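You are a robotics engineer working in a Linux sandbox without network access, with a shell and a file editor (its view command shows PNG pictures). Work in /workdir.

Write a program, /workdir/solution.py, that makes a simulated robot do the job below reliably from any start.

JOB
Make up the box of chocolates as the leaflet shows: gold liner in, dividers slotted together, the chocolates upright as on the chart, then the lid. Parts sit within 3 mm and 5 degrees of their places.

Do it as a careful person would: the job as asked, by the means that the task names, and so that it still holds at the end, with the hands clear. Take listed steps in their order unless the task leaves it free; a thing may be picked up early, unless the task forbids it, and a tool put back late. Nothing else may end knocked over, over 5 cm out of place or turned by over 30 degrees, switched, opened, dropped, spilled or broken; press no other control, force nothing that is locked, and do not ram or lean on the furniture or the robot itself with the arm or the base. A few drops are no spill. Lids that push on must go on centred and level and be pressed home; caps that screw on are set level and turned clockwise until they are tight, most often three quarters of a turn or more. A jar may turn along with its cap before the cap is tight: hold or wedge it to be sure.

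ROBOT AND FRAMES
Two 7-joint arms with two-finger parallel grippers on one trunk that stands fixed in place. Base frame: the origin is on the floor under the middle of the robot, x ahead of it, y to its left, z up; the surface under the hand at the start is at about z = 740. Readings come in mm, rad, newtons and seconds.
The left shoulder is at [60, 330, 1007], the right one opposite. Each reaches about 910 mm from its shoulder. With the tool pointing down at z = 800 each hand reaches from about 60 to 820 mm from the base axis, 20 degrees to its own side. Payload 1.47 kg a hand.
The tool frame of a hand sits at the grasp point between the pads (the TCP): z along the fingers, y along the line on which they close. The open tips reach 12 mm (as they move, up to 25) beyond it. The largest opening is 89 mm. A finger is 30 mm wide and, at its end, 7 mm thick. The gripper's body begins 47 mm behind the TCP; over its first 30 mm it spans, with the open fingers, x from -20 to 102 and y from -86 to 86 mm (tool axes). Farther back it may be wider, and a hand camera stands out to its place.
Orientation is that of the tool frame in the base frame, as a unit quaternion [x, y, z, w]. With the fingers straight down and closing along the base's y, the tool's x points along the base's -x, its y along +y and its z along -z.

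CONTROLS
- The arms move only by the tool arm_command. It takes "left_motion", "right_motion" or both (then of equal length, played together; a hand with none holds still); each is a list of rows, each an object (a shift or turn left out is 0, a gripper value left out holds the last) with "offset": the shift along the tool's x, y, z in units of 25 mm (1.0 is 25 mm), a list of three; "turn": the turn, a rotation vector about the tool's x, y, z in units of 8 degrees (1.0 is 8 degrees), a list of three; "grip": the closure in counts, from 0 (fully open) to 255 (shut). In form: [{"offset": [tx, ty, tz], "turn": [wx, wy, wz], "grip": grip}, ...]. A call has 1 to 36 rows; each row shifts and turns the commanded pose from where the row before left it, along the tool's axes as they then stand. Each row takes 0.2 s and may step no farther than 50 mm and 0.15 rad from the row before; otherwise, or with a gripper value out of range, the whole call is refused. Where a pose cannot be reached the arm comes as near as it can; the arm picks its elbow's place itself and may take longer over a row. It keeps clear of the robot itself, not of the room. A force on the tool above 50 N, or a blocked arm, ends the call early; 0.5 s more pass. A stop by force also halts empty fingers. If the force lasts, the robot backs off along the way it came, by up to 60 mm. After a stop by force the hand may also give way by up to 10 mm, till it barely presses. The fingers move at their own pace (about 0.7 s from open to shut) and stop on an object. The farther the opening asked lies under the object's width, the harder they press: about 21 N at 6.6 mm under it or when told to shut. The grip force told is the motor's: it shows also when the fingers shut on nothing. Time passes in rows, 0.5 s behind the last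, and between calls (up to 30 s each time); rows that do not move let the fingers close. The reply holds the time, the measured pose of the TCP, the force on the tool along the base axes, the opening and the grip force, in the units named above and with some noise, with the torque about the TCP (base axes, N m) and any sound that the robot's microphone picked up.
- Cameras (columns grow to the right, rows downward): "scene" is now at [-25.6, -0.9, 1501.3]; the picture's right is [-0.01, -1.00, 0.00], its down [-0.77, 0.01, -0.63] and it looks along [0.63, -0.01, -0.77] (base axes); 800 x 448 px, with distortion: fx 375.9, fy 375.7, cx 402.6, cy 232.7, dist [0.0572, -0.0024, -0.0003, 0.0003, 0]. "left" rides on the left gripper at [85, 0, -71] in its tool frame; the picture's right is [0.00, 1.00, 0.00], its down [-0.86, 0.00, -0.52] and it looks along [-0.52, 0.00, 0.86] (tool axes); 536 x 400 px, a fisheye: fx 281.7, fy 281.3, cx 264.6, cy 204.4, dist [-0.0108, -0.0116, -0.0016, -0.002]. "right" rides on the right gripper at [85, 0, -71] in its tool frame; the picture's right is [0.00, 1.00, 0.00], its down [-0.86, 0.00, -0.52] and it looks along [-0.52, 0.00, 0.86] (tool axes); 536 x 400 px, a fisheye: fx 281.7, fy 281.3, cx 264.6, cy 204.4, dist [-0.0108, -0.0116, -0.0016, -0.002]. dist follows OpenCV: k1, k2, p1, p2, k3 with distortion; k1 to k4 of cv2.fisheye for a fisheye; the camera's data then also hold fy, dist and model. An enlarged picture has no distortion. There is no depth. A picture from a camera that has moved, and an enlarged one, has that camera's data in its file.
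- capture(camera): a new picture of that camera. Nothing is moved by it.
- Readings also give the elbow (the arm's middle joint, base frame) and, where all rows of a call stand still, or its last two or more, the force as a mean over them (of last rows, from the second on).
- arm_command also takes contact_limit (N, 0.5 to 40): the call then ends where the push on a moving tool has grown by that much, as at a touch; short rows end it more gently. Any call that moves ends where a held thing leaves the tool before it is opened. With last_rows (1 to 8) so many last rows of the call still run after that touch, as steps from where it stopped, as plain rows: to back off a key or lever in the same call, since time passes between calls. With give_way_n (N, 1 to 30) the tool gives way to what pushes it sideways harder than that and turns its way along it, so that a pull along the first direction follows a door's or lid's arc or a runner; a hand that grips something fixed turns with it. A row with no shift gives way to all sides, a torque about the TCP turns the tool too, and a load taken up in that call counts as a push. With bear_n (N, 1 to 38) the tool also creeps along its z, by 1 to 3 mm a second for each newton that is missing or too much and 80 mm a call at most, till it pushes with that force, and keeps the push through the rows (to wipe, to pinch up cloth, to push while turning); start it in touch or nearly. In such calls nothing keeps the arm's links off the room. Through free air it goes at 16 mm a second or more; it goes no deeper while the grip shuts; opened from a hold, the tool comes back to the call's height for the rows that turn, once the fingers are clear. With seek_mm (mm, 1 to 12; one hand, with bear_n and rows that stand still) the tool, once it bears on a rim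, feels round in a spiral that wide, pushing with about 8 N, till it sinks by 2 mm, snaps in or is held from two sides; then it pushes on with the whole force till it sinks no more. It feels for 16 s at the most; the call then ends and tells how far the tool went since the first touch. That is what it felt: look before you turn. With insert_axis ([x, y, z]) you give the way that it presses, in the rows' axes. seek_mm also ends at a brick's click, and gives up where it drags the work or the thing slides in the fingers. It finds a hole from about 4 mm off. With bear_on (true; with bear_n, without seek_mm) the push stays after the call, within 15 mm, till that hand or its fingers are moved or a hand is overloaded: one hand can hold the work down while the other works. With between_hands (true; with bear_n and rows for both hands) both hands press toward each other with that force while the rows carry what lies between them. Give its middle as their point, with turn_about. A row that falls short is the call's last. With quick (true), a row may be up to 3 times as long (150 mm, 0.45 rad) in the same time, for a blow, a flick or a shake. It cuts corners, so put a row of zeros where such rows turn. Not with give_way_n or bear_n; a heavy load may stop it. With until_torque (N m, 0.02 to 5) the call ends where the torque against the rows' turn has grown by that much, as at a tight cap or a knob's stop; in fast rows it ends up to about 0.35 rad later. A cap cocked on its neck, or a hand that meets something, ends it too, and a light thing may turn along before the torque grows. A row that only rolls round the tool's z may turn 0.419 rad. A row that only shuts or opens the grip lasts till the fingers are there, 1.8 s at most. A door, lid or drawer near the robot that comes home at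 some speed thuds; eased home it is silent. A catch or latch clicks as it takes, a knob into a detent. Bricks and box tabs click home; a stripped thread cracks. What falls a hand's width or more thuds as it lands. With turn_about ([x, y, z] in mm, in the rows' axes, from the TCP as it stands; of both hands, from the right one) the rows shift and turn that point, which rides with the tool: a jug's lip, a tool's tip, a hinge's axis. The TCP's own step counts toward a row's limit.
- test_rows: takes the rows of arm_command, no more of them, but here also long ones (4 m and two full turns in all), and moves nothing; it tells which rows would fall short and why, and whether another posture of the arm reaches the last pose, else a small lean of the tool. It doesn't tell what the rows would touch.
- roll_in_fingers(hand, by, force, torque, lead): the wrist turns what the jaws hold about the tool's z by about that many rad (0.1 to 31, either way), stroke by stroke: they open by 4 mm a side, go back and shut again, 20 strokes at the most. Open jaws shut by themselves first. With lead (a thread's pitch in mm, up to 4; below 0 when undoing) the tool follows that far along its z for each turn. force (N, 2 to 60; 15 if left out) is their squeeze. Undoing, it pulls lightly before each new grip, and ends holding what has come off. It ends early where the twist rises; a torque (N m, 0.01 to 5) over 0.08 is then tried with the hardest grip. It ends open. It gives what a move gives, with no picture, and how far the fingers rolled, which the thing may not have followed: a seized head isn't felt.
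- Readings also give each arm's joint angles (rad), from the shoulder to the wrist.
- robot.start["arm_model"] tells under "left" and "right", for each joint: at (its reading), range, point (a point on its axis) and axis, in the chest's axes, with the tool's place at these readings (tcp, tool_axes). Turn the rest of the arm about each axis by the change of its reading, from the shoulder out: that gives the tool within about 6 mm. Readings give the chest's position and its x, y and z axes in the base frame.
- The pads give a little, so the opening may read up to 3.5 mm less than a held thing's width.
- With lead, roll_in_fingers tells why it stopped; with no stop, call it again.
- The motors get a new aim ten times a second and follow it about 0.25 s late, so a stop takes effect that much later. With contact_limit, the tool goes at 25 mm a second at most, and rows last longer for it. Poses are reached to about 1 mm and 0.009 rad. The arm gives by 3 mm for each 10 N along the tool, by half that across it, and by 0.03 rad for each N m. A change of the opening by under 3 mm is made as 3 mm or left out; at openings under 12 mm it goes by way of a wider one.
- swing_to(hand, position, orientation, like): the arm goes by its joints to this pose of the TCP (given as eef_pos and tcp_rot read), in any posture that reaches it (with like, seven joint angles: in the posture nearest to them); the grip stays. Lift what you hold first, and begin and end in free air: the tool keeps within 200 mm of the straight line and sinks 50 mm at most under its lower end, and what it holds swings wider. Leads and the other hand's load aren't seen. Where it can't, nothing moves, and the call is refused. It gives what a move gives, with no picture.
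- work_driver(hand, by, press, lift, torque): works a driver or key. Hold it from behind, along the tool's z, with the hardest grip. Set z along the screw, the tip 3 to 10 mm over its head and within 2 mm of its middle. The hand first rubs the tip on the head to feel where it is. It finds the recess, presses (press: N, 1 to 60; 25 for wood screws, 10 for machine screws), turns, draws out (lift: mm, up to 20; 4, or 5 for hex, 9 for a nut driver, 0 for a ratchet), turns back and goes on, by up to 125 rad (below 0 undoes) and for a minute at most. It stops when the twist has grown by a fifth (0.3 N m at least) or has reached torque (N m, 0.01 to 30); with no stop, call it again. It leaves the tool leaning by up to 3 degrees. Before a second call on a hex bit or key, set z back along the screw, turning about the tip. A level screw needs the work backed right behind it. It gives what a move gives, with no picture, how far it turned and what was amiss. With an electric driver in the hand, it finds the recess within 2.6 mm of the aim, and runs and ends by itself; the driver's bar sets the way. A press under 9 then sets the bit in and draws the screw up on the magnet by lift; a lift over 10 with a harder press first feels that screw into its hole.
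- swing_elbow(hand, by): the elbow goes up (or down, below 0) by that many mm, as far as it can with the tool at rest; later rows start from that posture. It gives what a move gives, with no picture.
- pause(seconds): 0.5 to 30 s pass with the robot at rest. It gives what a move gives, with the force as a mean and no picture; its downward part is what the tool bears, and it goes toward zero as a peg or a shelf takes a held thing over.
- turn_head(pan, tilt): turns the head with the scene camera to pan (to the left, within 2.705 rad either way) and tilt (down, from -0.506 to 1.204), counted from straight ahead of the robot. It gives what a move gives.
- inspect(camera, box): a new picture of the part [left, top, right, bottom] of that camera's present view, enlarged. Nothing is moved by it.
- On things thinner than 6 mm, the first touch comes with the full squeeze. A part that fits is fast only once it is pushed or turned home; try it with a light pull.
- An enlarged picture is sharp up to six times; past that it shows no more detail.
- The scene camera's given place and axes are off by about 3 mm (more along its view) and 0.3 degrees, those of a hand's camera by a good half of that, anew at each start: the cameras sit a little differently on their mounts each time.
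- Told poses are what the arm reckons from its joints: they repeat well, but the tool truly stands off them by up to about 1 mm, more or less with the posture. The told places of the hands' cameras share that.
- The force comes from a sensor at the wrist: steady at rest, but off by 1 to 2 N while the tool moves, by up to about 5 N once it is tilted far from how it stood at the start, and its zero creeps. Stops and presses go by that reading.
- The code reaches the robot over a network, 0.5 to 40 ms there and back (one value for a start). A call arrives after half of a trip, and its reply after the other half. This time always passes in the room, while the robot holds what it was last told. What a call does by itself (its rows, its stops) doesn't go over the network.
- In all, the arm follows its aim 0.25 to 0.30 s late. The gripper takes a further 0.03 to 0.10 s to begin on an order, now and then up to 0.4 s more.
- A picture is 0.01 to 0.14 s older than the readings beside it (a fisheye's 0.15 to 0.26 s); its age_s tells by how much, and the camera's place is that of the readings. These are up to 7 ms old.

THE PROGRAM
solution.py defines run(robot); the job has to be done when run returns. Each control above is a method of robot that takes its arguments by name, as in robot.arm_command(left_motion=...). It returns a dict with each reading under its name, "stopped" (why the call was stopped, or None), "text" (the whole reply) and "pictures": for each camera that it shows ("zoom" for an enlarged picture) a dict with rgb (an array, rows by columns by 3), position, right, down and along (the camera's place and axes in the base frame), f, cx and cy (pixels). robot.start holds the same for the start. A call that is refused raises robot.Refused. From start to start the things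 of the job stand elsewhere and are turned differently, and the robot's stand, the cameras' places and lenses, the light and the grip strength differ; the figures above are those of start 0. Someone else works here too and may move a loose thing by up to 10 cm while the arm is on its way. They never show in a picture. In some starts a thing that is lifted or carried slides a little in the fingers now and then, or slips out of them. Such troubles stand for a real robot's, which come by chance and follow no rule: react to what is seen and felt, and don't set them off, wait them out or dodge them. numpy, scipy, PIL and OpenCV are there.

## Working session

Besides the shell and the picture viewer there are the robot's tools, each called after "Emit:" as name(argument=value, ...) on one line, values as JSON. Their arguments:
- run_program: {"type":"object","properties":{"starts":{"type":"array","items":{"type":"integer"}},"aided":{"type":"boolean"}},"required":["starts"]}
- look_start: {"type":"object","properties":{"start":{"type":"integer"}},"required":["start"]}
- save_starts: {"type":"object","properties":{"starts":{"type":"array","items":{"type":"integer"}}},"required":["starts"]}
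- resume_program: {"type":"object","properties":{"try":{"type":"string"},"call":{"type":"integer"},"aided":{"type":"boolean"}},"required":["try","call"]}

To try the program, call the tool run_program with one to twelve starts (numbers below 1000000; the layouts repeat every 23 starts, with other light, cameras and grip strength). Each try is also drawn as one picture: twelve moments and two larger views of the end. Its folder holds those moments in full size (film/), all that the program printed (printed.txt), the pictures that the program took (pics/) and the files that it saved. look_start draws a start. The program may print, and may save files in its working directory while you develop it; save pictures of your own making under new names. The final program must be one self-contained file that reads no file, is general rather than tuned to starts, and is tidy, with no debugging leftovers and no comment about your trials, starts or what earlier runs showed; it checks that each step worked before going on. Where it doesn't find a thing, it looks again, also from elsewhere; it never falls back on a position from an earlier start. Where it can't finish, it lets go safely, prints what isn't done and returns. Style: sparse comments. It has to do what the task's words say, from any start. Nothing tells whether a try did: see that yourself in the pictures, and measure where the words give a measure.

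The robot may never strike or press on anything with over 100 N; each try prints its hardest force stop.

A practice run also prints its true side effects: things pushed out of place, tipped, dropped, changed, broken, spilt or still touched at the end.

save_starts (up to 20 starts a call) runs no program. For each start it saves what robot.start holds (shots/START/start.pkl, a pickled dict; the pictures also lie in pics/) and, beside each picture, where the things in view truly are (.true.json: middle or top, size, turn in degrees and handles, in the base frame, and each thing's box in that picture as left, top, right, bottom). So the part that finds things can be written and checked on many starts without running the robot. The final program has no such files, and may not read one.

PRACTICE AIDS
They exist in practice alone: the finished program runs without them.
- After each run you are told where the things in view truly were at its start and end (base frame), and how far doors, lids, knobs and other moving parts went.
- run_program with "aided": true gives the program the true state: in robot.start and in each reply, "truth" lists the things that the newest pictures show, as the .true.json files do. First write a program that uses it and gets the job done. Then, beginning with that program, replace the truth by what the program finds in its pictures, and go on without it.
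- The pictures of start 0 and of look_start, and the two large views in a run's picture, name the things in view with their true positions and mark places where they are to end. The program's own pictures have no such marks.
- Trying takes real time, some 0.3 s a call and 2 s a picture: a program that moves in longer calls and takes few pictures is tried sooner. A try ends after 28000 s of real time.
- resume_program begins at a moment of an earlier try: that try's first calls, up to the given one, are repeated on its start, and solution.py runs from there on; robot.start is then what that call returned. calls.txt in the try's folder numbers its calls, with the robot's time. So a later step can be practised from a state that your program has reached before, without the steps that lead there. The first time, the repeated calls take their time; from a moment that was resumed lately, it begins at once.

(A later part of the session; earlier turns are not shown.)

```bash
cd /workdir; cat runs/021_start100/log.txt; wc src/*.py
```

```text
   29    fit #1 begin BOARD [ 4.02 -6.88 -0.02] [-0.   -0.   -0.17] q 0.88
   29 look_round 12 box [685.27  29.97 747.48] [-0.06  0.12 90.11] board [745.16  30.85 739.98] [-0.   -0.    0.12]
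   29 station_box
   42    fit #2 locate BOX [0.8  0.4  0.35] [-0.05  0.05 -0.09] q 0.99
   45    fit #3 locate BOX [ 0.65  0.16 -1.25] [ 0.2  -0.03 -0.03] q 0.99
   45    fit #4 locate BOX [-0.28 -0.1   0.72] [ 0.05  0.15 -0.01] q 0.89
   53   picked left w 3.2 N 25.2 split [-0.01  0.    0.   -1.08] stretch 558 turn None
   54    fit #5 see_load BOX [0.38 0.62 1.16] [-0.46  0.07 -0.08] q 0.84
   54    fit #6 see_load BOX [ 0.2   1.78 -4.48] [ 2.61 -0.22  0.08] q 0.96
   58    stop left stopped in row 8 (left hand): the force on the tool changed by as much as was asked; the commanded pose now li [600.9  -0.3 779.7] F [-0.1  0.2  0.3] w 3.2
   61 fit_liner
   64    fit #7 see_base BOX [-0.89  1.75 -1.16] [-0.06  0.05 -0.04] q 0.97
   68    fit #8 sight_base BOX [ 0.17 -1.67 -0.01] [-0.02 -0.01  0.17] q 0.85
   72    fit #9 locate LINER [-1.31  0.86 -0.  ] [-0.04  0.05 -0.22] q 0.91
   75    fit #10 locate LINER [-1.25  0.52  1.42] [-0.05  0.36 -0.03] q 1.0
   75    fit #11 locate LINER [ 0.47 -0.03  0.44] [-0.11  0.04  0.09] q 0.98
   83   picked left w 2.0 N 24.4 split [-0.   -0.46  0.   -0.04] stretch 600 turn None
   87    fit #12 see_load LINER [ 0.91  0.95 -0.41] [ 0.15 -0.15  0.16] q 0.57
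   87    fit #13 see_load LINER [-0.41  0.52 -3.38] [ 0.36 -1.35  0.34] q 1.0
   87    fit #14 sight_base BOX [ 0.17 -2.55  0.  ] [-0.01  0.    0.17] q 0.89
   87   base now [ 0.   -0.88  0.01] [ 0.02  0.01 -0.  ] 0.89
   95    stop left stopped in row 13 (left hand): the force on the tool changed by as much as was asked; the commanded pose now l [667.8  82.7 793.4] F [0.3 0.  0.6] w 2.0
   95   lowered [-0.47 -0.22  0.94] [-0.06  0.1  -0.07]
   98 fit_divider long divider [ 720.61 -232.16  752.97]
  106    fit #15 locate LONG [-1.74 -0.23  0.2 ] [-0.47 -0.06  0.18] q 0.97
  109    fit #16 locate LONG [ 0.16 -0.12  0.12] [-0.08 -0.06 -0.02] q 1.0
  109    fit #17 locate LONG [-0.21  0.02  0.26] [-0.01 -0.03  0.01] q 0.99
  117   picked right w 2.0 N 24.5 split [-0.    0.01  0.    1.42] stretch 595 turn None
  120    fit #18 see_base LINER [-0.48 -1.33  0.23] [ 0.03 -0.04  0.17] q 0.78
  120    fit #19 see_load LONG [-0.87 -0.16  0.11] [-0.06  0.04  0.1 ] q 1.0
  120    fit #20 see_load LONG [-1.69 -0.11  1.31] [-0.08  0.92  0.13] q 1.0
  130    trim True 8s [-0.09 -0.06  0.21] [-4.13  4.62 -0.91]
  134    stop right stopped in row 20 (right hand): the force on the tool changed by as much as was asked; the commanded pose now  [690.   -2.7 789.5] F [0.1 0.5 1. ] w 2.0
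  134   lowered [-0.01  0.05  1.3 ] [0.26 0.07 0.05]
  137 fit_divider long divider [ 750.61 -232.16  752.97]
  139    fit #21 locate LONG [-1.4  -1.28  0.08] [-0.75 -0.04  0.44] q 0.97
  142    fit #22 locate LONG [-0.42  0.01  0.34] [-0.18 -0.08 -0.09] q 0.98
  142    fit #23 locate LONG [-0.16 -0.    0.27] [ 0.03 -0.05  0.01] q 0.97
  150   picked right w 2.0 N 24.6 split [-0.    0.02  0.    1.43] stretch 626 turn None
  153    fit #24 see_base LINER [ 0.55 -0.94 -0.27] [-0.01  0.02  0.06] q 0.87
  153    fit #25 see_load LONG [-0.61  0.02  0.13] [-0.04  0.04  0.04] q 1.0
  153    fit #26 see_load LONG [-1.43  0.03 -0.56] [-0.07  1.94  0.09] q 0.98
  168    trim True 14s [-0.   -0.42  0.02] [ 1.61  2.72 -0.22]
  170    stop right stopped in row 4 (right hand): the force on the tool changed by as much as was asked; the commanded pose now l [649.3  -0.7 807.4] F [0.  0.2 0.8] w 2.0
  170   lowered [-0.61  0.45 19.78] [ 0.24 -0.01  0.01]
  171    fit #27 see_base LINER [ 1.55 -0.23  0.35] [-0.04 -0.03 -0.03] q 0.85
  171    fit #28 see_load LONG [-0.34 -0.02  0.16] [-0.08  0.05  0.02] q 1.0
  171    fit #29 see_load LONG [-0.42 -0.02  0.42] [-0.07  0.17  0.02] q 1.0
  179    trim True 7s [ 0.11  0.14 -0.44] [ 1.66 -0.67 -1.34]
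  180    stop right stopped in row 5 (right hand): the force on the tool changed by as much as was asked; the commanded pose now l [649.1   0.4 807.6] F [0.  0.2 0.9] w 2.0
  180   lowered [-0.25  0.01 19.64] [ 0.04 -0.01  0.08]
  182    fit #30 see_base LINER [-1.69  0.15 -0.02] [-0.03 -0.02  0.02] q 0.86
  182    fit #31 see_load LONG [-0.44  0.01  0.14] [-0.04  0.05 -0.02] q 1.0
  182    fit #32 see_load LONG [-0.5  -0.04  0.93] [-0.08  0.15 -0.05] q 0.97
  187    stop right stopped in row 8 (right hand): the force on the tool changed by as much as was asked; the commanded pose now l [649.   -1.8 802.8] F [-1.1  0.6 -0.2] w 2.0
  187   lowered [ 0.31  0.   14.55] [-0.18 -0.1   0.06]
  188    fit #33 see_base LINER [ 1.57 -0.2   0.02] [-0.01  0.07  0.05] q 0.86
  188    fit #34 see_load LONG [-0.02 -0.15  0.11] [-0.    0.05 -0.03] q 0.97
  188    fit #35 see_load LONG [-0.2  -0.2   0.63] [-0.04  0.49 -0.03] q 1.0
  191    stop right stopped in row 5 (right hand): the force on the tool changed by as much as was asked; the commanded pose now l [649.6   0.5 807.4] F [-0.1  0.1  1.2] w 2.0
  191   lowered [-0.53  0.5  18.99] [-0.19  0.23  0.  ]
  192    fit #36 see_base LINER [-1.33 -0.09 -0.1 ] [-0.02  0.   -0.08] q 0.86
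  192    fit #37 see_load LONG [-0.54  0.1   0.18] [-0.03  0.06 -0.06] q 1.0
  192    fit #38 see_load LONG [-0.65  0.12  0.88] [-0.05  0.16 -0.06] q 1.0
  200    trim True 7s [ 0.11 -0.35 -0.23] [-1.68  2.71 -0.67]
  202    stop right stopped in row 4 (right hand): the force on the tool changed by as much as was asked; the commanded pose now l [649.2  -0.5 807.9] F [0.  0.2 0.4] w 2.0
  202   lowered [-0.71  0.18 19.73] [0.16 0.1  0.04]
Traceback (most recent call last):
  File "solution.py", line 1498, in run
    _run(robot)
    ~~~~^^^^^^^
  File "solution.py", line 1425, in run
    Job(robot).work()
    ~~~~~~~~~~~~~~~^^
  File "solution.py", line 1416, in work
    self.fit_divider(divider, seat)
    ~~~~~~~~~~~~~~~~^^^^^^^^^^^^^^^
  File "solution.py", line 1480, in g
    r = f(self, *a, **k)
  File "solution.py", line 1340, in fit_divider
    seat = self.lower(arm, seat, 21.5, check, [*near[:2], 1.0], [0.007, 0.007, level])
  File "solution.py", line 1302, in lower
    raise Trouble(f"the {thing.name} doesn't go home")
<run_path>.Trouble: the long divider doesn't go home
  203 end, real 119 s
  175   946  6244 src/a_geom.py
  186  1146  8740 src/b_fit.py
   68   368  2617 src/b_parts.py
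  155  1173  8778 src/b_sweet.py
  164  1209  9457 src/b_table.py
  154   904  7739 src/c_arm.py
   74   540  3548 src/d_grasp.py
  260  1509 13063 src/e_place.py
  189   927  8727 src/f_job.py
 1425  8722 68913 total
```

```bash
cd /workdir; cat src/a_geom.py src/b_fit.py src/b_parts.py
```

```text
"""Makes up the box of chocolates: liner, dividers, chocolates as on the chart, lid."""
import functools

import cv2
import numpy as np
from scipy import ndimage, optimize
from scipy.spatial.transform import Rotation

HANDS = ('left', 'right')
X, Y, Z = np.eye(3)
RANDOM = np.random.default_rng(1)


class Trouble(Exception):
    """A step that did not come off."""


# ---------------------------------------------------------------- geometry

def unit(v):
    v = np.asarray(v, float)
    return v / np.maximum(np.linalg.norm(v, axis=-1, keepdims=True), 1e-12)


def pose(p=(0, 0, 0), turn=(0, 0, 0)):
    """A 4 x 4 pose from a place and a rotation vector or matrix."""
    T = np.eye(4)
    turn = np.array(turn, float)
    T[:3, :3] = turn if turn.ndim == 2 else cv2.Rodrigues(turn)[0]
    T[:3, 3] = p
    return T


def inv(T):
    return pose(-T[:3, :3].T @ T[:3, 3], T[:3, :3].T)


def apply(T, points):
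    return np.asarray(points, float) @ T[:3, :3].T + T[:3, 3]


def shifted(T, by):
    return pose(by) @ T


def turned(T, turn, about):
    return pose(about, turn) @ pose(-np.asarray(about, float)) @ T


def rotvec(T):
    return Rotation.from_matrix(T[:3, :3]).as_rotvec()


def gap(A, B):
    """Distance (mm) and angle (rad) between two poses."""
    return np.linalg.norm(A[:3, 3] - B[:3, 3]), np.linalg.norm(rotvec(inv(A) @ B))


def yaw_of(T):
    return np.arctan2(T[1, 0], T[0, 0])


def angle(a, b):
    return np.arccos(np.clip(unit(a) @ unit(b), -1, 1))


def heading(yaw):
    return np.array([np.cos(yaw), np.sin(yaw), 0.0])


def corners(lo, hi):
    return np.array([[x, y, z] for x in (lo[0], hi[0]) for y in (lo[1], hi[1]) for z in (lo[2], hi[2])], float)


HALF_TURN = pose(turn=np.pi * Z)
DOWN = pose(turn=np.pi * Y)


# ---------------------------------------------------------------- shapes

class Shape:
    """Blocks (low and high corner) that make up a thing, and the edges that show on it."""

    def __init__(self, blocks, edges=(), colour=None, piece=12.0):
        self.blocks = np.array(blocks, float)
        self.lo, self.hi = self.blocks[:, 0].min(0), self.blocks[:, 1].max(0)
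        self.corners = corners(self.lo, self.hi)
        self.colour = colour
        points, along, line = [], [], []
        for index, (a, b) in enumerate(np.array(edges, float).reshape(-1, 2, 3)):
            count = max(1, round(np.linalg.norm(b - a) / piece))
            for i in range(count):
                points.append(a + np.outer((i + np.linspace(0.14, 0.86, 8)) / count, b - a))
                along.append(unit(b - a))
                line.append(index)
        self.points, self.along, self.line = np.array(points), np.array(along), np.array(line)

    def hit(self, T, origin, rays, grow=0.0):
        """How far along each ray the thing begins."""
        o = apply(inv(T), origin)
        d = (rays @ T[:3, :3])[..., None, :]
        d = np.where(abs(d) < 1e-9, 1e-9, d)
        a, b = (self.blocks[:, 0] - grow - o) / d, (self.blocks[:, 1] + grow - o) / d
        near, far = np.minimum(a, b).max(-1), np.maximum(a, b).min(-1)
        return np.where((near < far) & (near > 0), near, np.inf).min(-1)

    def distance(self, T, points):
        p = apply(inv(T), points)[..., None, :]
        d = np.maximum(self.blocks[:, 0] - p, p - self.blocks[:, 1])
        return (np.linalg.norm(np.maximum(d, 0), axis=-1) + np.minimum(d.max(-1), 0)).min(-1)


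def ring(a, b, z):
    c = [(-a, -b, z), (a, -b, z), (a, b, z), (-a, b, z)]
    return [(c[i], c[(i + 1) % 4]) for i in range(4)]


def tray(length, width, height, wall, floor):
    a, b = length / 2, width / 2
    blocks = [((-a, -b, 0), (a, b, floor)),
              ((-a, -b, 0), (a, wall - b, height)), ((-a, b - wall, 0), (a, b, height)),
              ((-a, -b, 0), (wall - a, b, height)), ((a - wall, -b, 0), (a, b, height))]
    return blocks, (ring(a, b, height) + ring(a - wall, b - wall, height)
                    + ring(a, b, 0) + ring(a - wall, b - wall, floor))


def slab(lo, hi):
    c = corners(lo, hi)
    return [(lo, hi)], [(c[i], c[i | k]) for i in range(8) for k in (1, 2, 4) if not i & k]


def skin(blocks, spacing):
    """Points on the faces of blocks."""
    points = []
    for lo, hi in np.array(blocks, float):
        grid = np.stack(np.meshgrid(*[np.linspace(a, b, int((b - a) / spacing) + 2) for a, b in zip(lo, hi)]), -1)
        points.append(grid[((grid == lo) | (grid == hi)).any(-1)])
    return np.vstack(points)


def tip_reach(opening):
    """How far the finger tips lie beyond the TCP."""
    return np.sqrt(55 ** 2 - (opening / 2 - 9.2) ** 2) - 29.5


def gripper(opening):
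    w, t = opening / 2, tip_reach(opening)
    blocks = [((-22, -52, -80), (22, 52, -46)), ((-40, -46, -150), (40, 46, -66))]
    for s in (-1, 1):
        for x, y0, y1, z0, z1 in ((16, w, w + 7, t - 45, t), (14, w, w + 13, t - 45, t - 17),
                                  (19, w + 2, w + 22, t - 60, t - 36), (19, w / 2 + 2, w / 2 + 48, -60, t - 48)):
            blocks.append(((-x, min(s * y0, s * y1), z0), (x, max(s * y0, s * y1), z1)))
    return Shape(blocks)


@functools.cache
def hand_points(opening):
    """Points all over the hand, with its camera and wrist; all but the fingers are drawn a little large."""
    w = opening / 2
    body = [((-25, -62 - 0.6 * w, -82), (25, 62 + 0.6 * w, -44)), ((20, -36, -115), (107, 36, -44)),
            ((-46, -50, -290), (46, 50, -66))]
    return np.vstack([skin(gripper(opening).blocks[2:], 4.0), skin(body, 8.0)])


def finger_tips(opening):
    """The fingers' ends with the edges that make their outline in the hand's camera."""
    w, t = opening / 2, tip_reach(opening)
    blocks, edges = [], []
    for s in (-1, 1):
        for x0, x1, y0, y1, z in ((-14.6, 15, w, w + 2, t - 2.7), (-15, 15.8, w + 2, w + 7, t - 3.8)):
            blocks.append(((x0, min(s * y0, s * y1), t - 45), (x1, max(s * y0, s * y1), z)))
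        edges += [((12, s * w, t - 2.7), (-12, s * w, t - 2.7)), ((-14.6, s * w, t - 5.7), (-14.6, s * w, t - 35)),
                  ((15.8, s * (w + 7), t - 5), (15.8, s * (w + 7), t - 16)),
                  ((15.8, s * (w + 2.8), t - 3.8), (15.8, s * (w + 6.4), t - 3.8))]
    return Shape(blocks, edges, colour=(-0.33, -0.33, -0.33), piece=5.0)


# ---------------------------------------------------------------- pictures

def lens(cam, local):
    """Pixels of points given in the camera's axes, with the lens's distortion."""
    x, y, z = np.moveaxis(local, -1, 0)
    k = cam['dist']
    if cam['model'] == 'fisheye':
        r = np.maximum(np.hypot(x, y), 1e-9)
        t = np.arctan2(r, z)
        g = t * (1 + k[0] * t ** 2 + k[1] * t ** 4 + k[2] * t ** 6 + k[3] * t ** 8) / r
    else:
        r2 = (x * x + y * y) / z ** 2
        g = (1 + k[0] * r2 + k[1] * r2 ** 2) / z
    return np.stack([cam['f'] * g * x + cam['cx'], cam['fy'] * g * y + cam['cy']], -1)


def camera_pose(cam):
    u, _, v = np.linalg.svd(np.stack([cam['right'], cam['down'], cam['along']], 1))
    return pose(cam['position'], u @ v)


class View:
    """An enlarged (undistorted) picture; tool and opening are those of the hand that took it."""

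    def __init__(self, picture, fix=np.eye(4), tool=None, opening=None):
        self.rgb = picture['rgb'].astype(np.float32)
        self.f, self.centre = picture['f'], np.array([picture['cx'], picture['cy']])
        self.T = camera_pose(picture) @ fix
        self.size = np.array(self.rgb.shape[1::-1])
        self.tool, self.opening = tool, opening

    @property
    def place(self):
        return self.T[:3, 3]

    def move(self, change):
        self.T = change @ self.T

    def local(self, points):
        return (np.asarray(points, float) - self.place) @ self.T[:3, :3]

    def project(self, points):
        p = self.local(points)
        return self.f * p[..., :2] / np.maximum(p[..., 2:], 1.0) + self.centre

    def rays(self, uv):
        d = (np.asarray(uv, float) - self.centre) / self.f
        return np.concatenate([d, np.ones_like(d[..., :1])], -1) @ self.T[:3, :3].T

    def at_height(self, uv, z):
        d = self.rays(uv)
        return self.place + d * (z - self.place[2]) / d[..., 2:]

    def inside(self, uv, margin=3):
        return ((uv > margin) & (uv < self.size - 1 - margin)).all(-1)

    def hidden(self, points, grow=2.0):
        """Which points the hand's own fingers cover."""
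        if self.tool is None:
            return np.zeros(np.shape(points)[:-1], bool)
        return gripper(self.opening).hit(self.tool, self.place, points - self.place, grow) < 1

    def sample(self, uv, image=None):
        image = self.rgb if image is None else image
        grid = np.asarray(uv, np.float32).reshape(-1, uv.shape[-2], 2)
        out = cv2.remap(image, grid, None, cv2.INTER_LINEAR, borderMode=cv2.BORDER_REPLICATE)
        return out.reshape(uv.shape[:-1] + image.shape[2:])


def tint(rgb, colour):
    """How strongly a colour tends to that of a material; the light's colour only adds a constant."""
    return np.log(rgb + 12) @ np.array(colour, np.float32)


# ---------------------------------------------------------------- fitting a shape's edges to pictures

class Edges:
    """The contrast across each visible piece of a shape's edges, and how a change of pose moves the piece."""

    def __init__(self, view, shape, T, others, reach, tinted):
        points = apply(T, shape.points)
        uv = view.project(points)
        rays = points - view.place
        seen = view.inside(uv) & (shape.hit(T, view.place, rays, -0.12) > 0.999) & ~view.hidden(points, 1.0 + reach / 3)
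        for other, place, margin in others:
            seen &= other.hit(place, view.place, rays, margin) > 0.999
        run = uv[:, -1] - uv[:, 0]
        keep = (seen.sum(1) >= 5) & (np.linalg.norm(run, axis=1) > 2)
        self.count = int(keep.sum())
        if not self.count:
            return
        uv, seen, self.line = uv[keep], seen[keep], shape.line[keep]
        normal = unit(run[keep] @ [[0, 1], [-1, 0]])
        self.mid = (shape.points[keep] * seen[..., None]).sum(1) / seen.sum(1)[:, None]
        mid = apply(T, self.mid)
        self.uv, self.normal = view.project(mid), normal
        slope = np.stack([((view.project(mid + 0.01 * d) - self.uv) * normal).sum(1) for d in T[:3, :3].T], 1) / 0.01
        self.scale = np.linalg.norm(slope, axis=1)
        slope /= self.scale[:, None]
        self.jacobian = np.hstack([slope, np.cross(self.mid, slope)])
        self.step = reach / 30
        offsets = np.arange(-30, 31) * self.step
        across = uv[:, :, None] + (self.scale[:, None] * offsets)[:, None, :, None] * normal[:, None, None]
        pixel = 1 / np.median(self.scale)
        blur = max(0.6, 0.7 * self.step / pixel)
        profile = view.sample(across, cv2.GaussianBlur(view.rgb, (0, 0), blur))
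        profile = (profile * seen[..., None, None]).sum(1) / seen.sum(1)[:, None, None]
        width = 2.5 * np.hypot(blur, 0.7) / (self.scale[:, None] * self.step)
        self.contrast = np.linalg.norm(np.gradient(profile, axis=1), axis=2) * width / (profile.mean((1, 2))[:, None] + 30)
        self.score = self.contrast / (self.contrast + 0.2)
        sides = [np.isfinite(shape.hit(T, view.place, view.rays(self.uv + s * normal * self.scale[:, None])))
                 for s in (-0.3, 0.3)]
        self.outline = sides[1].astype(int) - sides[0]
        if tinted:
            rise = np.gradient(tint(profile, shape.colour), axis=1) * width * self.outline[:, None]
            self.score = np.where(self.outline[:, None] != 0, 2.5 * rise / (abs(rise) + 0.3), 0.6 * self.score)

    def total(self, changes):
        at = np.clip(changes @ self.jacobian.T / self.step + 30, 0, 59.999)
        low, rows = at.astype(int), np.arange(self.count)
        return (self.score[rows, low] * (1 + low - at) + self.score[rows, low + 1] * (at - low)).sum(1)

    def nearest(self, spread):
        """Offset (mm) and strength of the picture's edge beside each piece."""
        c = self.contrast
        peak = (c[:, 1:-1] > c[:, :-2]) & (c[:, 1:-1] >= c[:, 2:])
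        weight = peak * c[:, 1:-1] * np.exp(-0.5 * (np.arange(-29, 30) * self.step / spread) ** 2)
        i, rows = weight.argmax(1) + 1, np.arange(self.count)
        a, b, d = c[rows, i - 1], c[rows, i], c[rows, i + 1]
        offset = (i - 30 + np.clip(0.5 * (a - d) / np.minimum(a - 2 * b + d, -1e-9), -1, 1)) * self.step
        return offset, np.where(weight.max(1) > 0, b / (b + 0.15), 0)


def search(total, spread, rounds=4, count=1500):
    """The change of pose that scores best, from ever tighter samples round the best so far."""
    mean, shape = np.zeros(len(spread)), np.diag(spread)
    best = mean[None]
    for _ in range(rounds):
        tries = np.vstack([best, mean + RANDOM.normal(size=(count, len(spread))) @ shape])
        value = total(tries) - 0.25 * ((tries / spread) ** 2).sum(1)
        best = tries[np.argsort(-value)[:25]]
        mean = best[:3].mean(0)
        shape = 1.2 * np.linalg.cholesky(np.cov(best.T) + np.diag((0.03 * spread) ** 2)).T
    return best[0]


def fit(views, shape, T, spread, others=()):
    """Fits a shape's pose. spread: how unsure its place (mm) and turn (rad) are, along its own axes.
    Returns the pose and the share of its edges that the pictures bear out."""
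    spread = np.array(spread, float)
    lever = np.linalg.norm(shape.hi - shape.lo) / 2
    start, loose = T, spread

    def edges(reach, tinted):
        found = [Edges(view, shape, T, others, reach, tinted) for view in views]
        return [e for e in found if e.count]

    while True:
        size = max(loose[:3].max(), loose[3:].max() * lever)
        found = edges(max(3.5 * size, 2.0), shape.colour is not None and size > 0.6)
        if sum(e.count for e in found) < 4:
            return start, 0.0
        change = search(lambda tries: sum(e.total(tries) for e in found), loose)
        T = T @ pose(change[:3], change[3:])
        if size < 0.6:
            break
        loose = np.minimum(loose, 0.42 * size * np.repeat([1, 1 / lever], 3))
    for near in (0.45, 0.3, 0.3):
        found = edges(1.5, False)
        if not found:
            return start, 0.0
        jacobian = np.vstack([e.jacobian for e in found])
        noise = np.concatenate([np.maximum(0.12, 0.4 / e.scale) for e in found])
        offset, strength = np.hstack([e.nearest(np.maximum(near, 1 / np.median(e.scale))) for e in found])
        moved = inv(start) @ T
        moved = np.concatenate([moved[:3, 3], rotvec(moved)])
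        change = np.zeros(6)
        for _ in range(5):
            miss = (offset - jacobian @ change) / noise
            weight = strength / (1 + miss ** 2 / 2) ** 2 / noise ** 2 / 2
            change = np.linalg.solve((jacobian.T * weight) @ jacobian + np.diag(spread ** -2),
                                     jacobian.T @ (weight * offset) - moved / spread ** 2)
        T = T @ pose(change[:3], change[3:])
    return T, float(np.mean((abs(miss) < 3) & (strength > 0.3)))


# ---------------------------------------------------------------- the parts

RED, GOLD, PINK, WOOD = (1, -1, 0), (0.5, 0.5, -1), (0.6, -1, 0.4), (1.2, 0.5, -1.7)


def long_divider():
    blocks, edges = [((-82.5, -1, 0), (82.5, 1, 9))], ring(82.5, 1, 0)
    edges += [((x, y, 0), (x, y, 18)) for x in (-82.5, 82.5) for y in (-1, 1)]
    for a, b in ((-82.5, -45), (-39, -3), (3, 39), (45, 82.5)):
        blocks.append(((a, -1, 9), (b, 1, 18)))
        edges += [(np.add(p, (a + b) / 2 * X), np.add(q, (a + b) / 2 * X)) for p, q in ring((b - a) / 2, 1, 18)]
    return Shape(blocks, edges)


def lid():
    blocks, edges = slab((-90, -68.75, 0), (90, 68.75, 21))
    for s in (-1, 1):
        for side in (-7, 7):
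            edges += [((s * 35, side, 21.1), (s * 88, side, 21.1)), ((side, s * 12, 21.1), (side, s * 67, 21.1))]
    return Shape(blocks + [((-31, -9.5, 21), (31, 9.5, 39))], edges, RED)


BOX = Shape(*tray(178, 135.8, 13.8, 2.76, 3.6), RED)
LINER = Shape(*tray(170, 128, 20.7, 1.72, 2.1), GOLD)
LONG, SHORT, LID = long_divider(), Shape(*slab((-61.5, -1, 0), (61.5, 1, 18)), PINK), lid()
BOARD = Shape(*slab((-170, -430, 0), (170, 430, 8)), WOOD, piece=24)
RACK, LEAFLET = Shape([((-46, -52, -5), (46, 112, 8))]), Shape([((0, -218, 0), (8, 218, 303))])
CHART = Shape([((-93, -67, -2), (93, 67, 0))])
SWEET = Shape([((-a, -b, -10.5), (a, b, 11.5)) for a, b in ((13.5, 6), (11, 11), (6, 13.5))])

TABLE, CELL = 740.0, 2.0
MAP = np.stack(np.meshgrid(np.arange(200, 1100, CELL), np.arange(-660, 660, CELL), [756.0], indexing='ij'), -1)[:, :, 0]


def cells(points):
    index = np.rint((np.asarray(points)[..., :2] - MAP[0, 0, :2]) / CELL).astype(int)
    return tuple(np.moveaxis(np.clip(index, 0, np.array(MAP.shape[:2]) - 1), -1, 0))


class Thing:
    def __init__(self, shape, T, name=''):
        self.shape, self.pose, self.name = shape, T, name

    @property
    def place(self):
        return self.pose[:3, 3]

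    @property
    def middle(self):
        return apply(self.pose, (self.shape.lo + self.shape.hi) / 2)

    @property
    def tilt(self):
        return angle(self.pose[:3, 2], Z)

    def outline(self, grow=0.0):
        return apply(self.pose, corners(self.shape.lo - grow, self.shape.hi + grow))

    def top(self):
        """A map of the thing's height."""
        heights = np.zeros(MAP.shape[:2])
        i, j = cells(self.outline(1.0))
        part = np.s_[i.min():i.max() + 1, j.min():j.max() + 1]
        sky = self.place + 1e6 * Z
        heights[part] = np.maximum(sky[2] - 0.3 - self.shape.hit(self.pose, sky, unit(MAP[part] - sky), 0.3), 0)
        return heights
```

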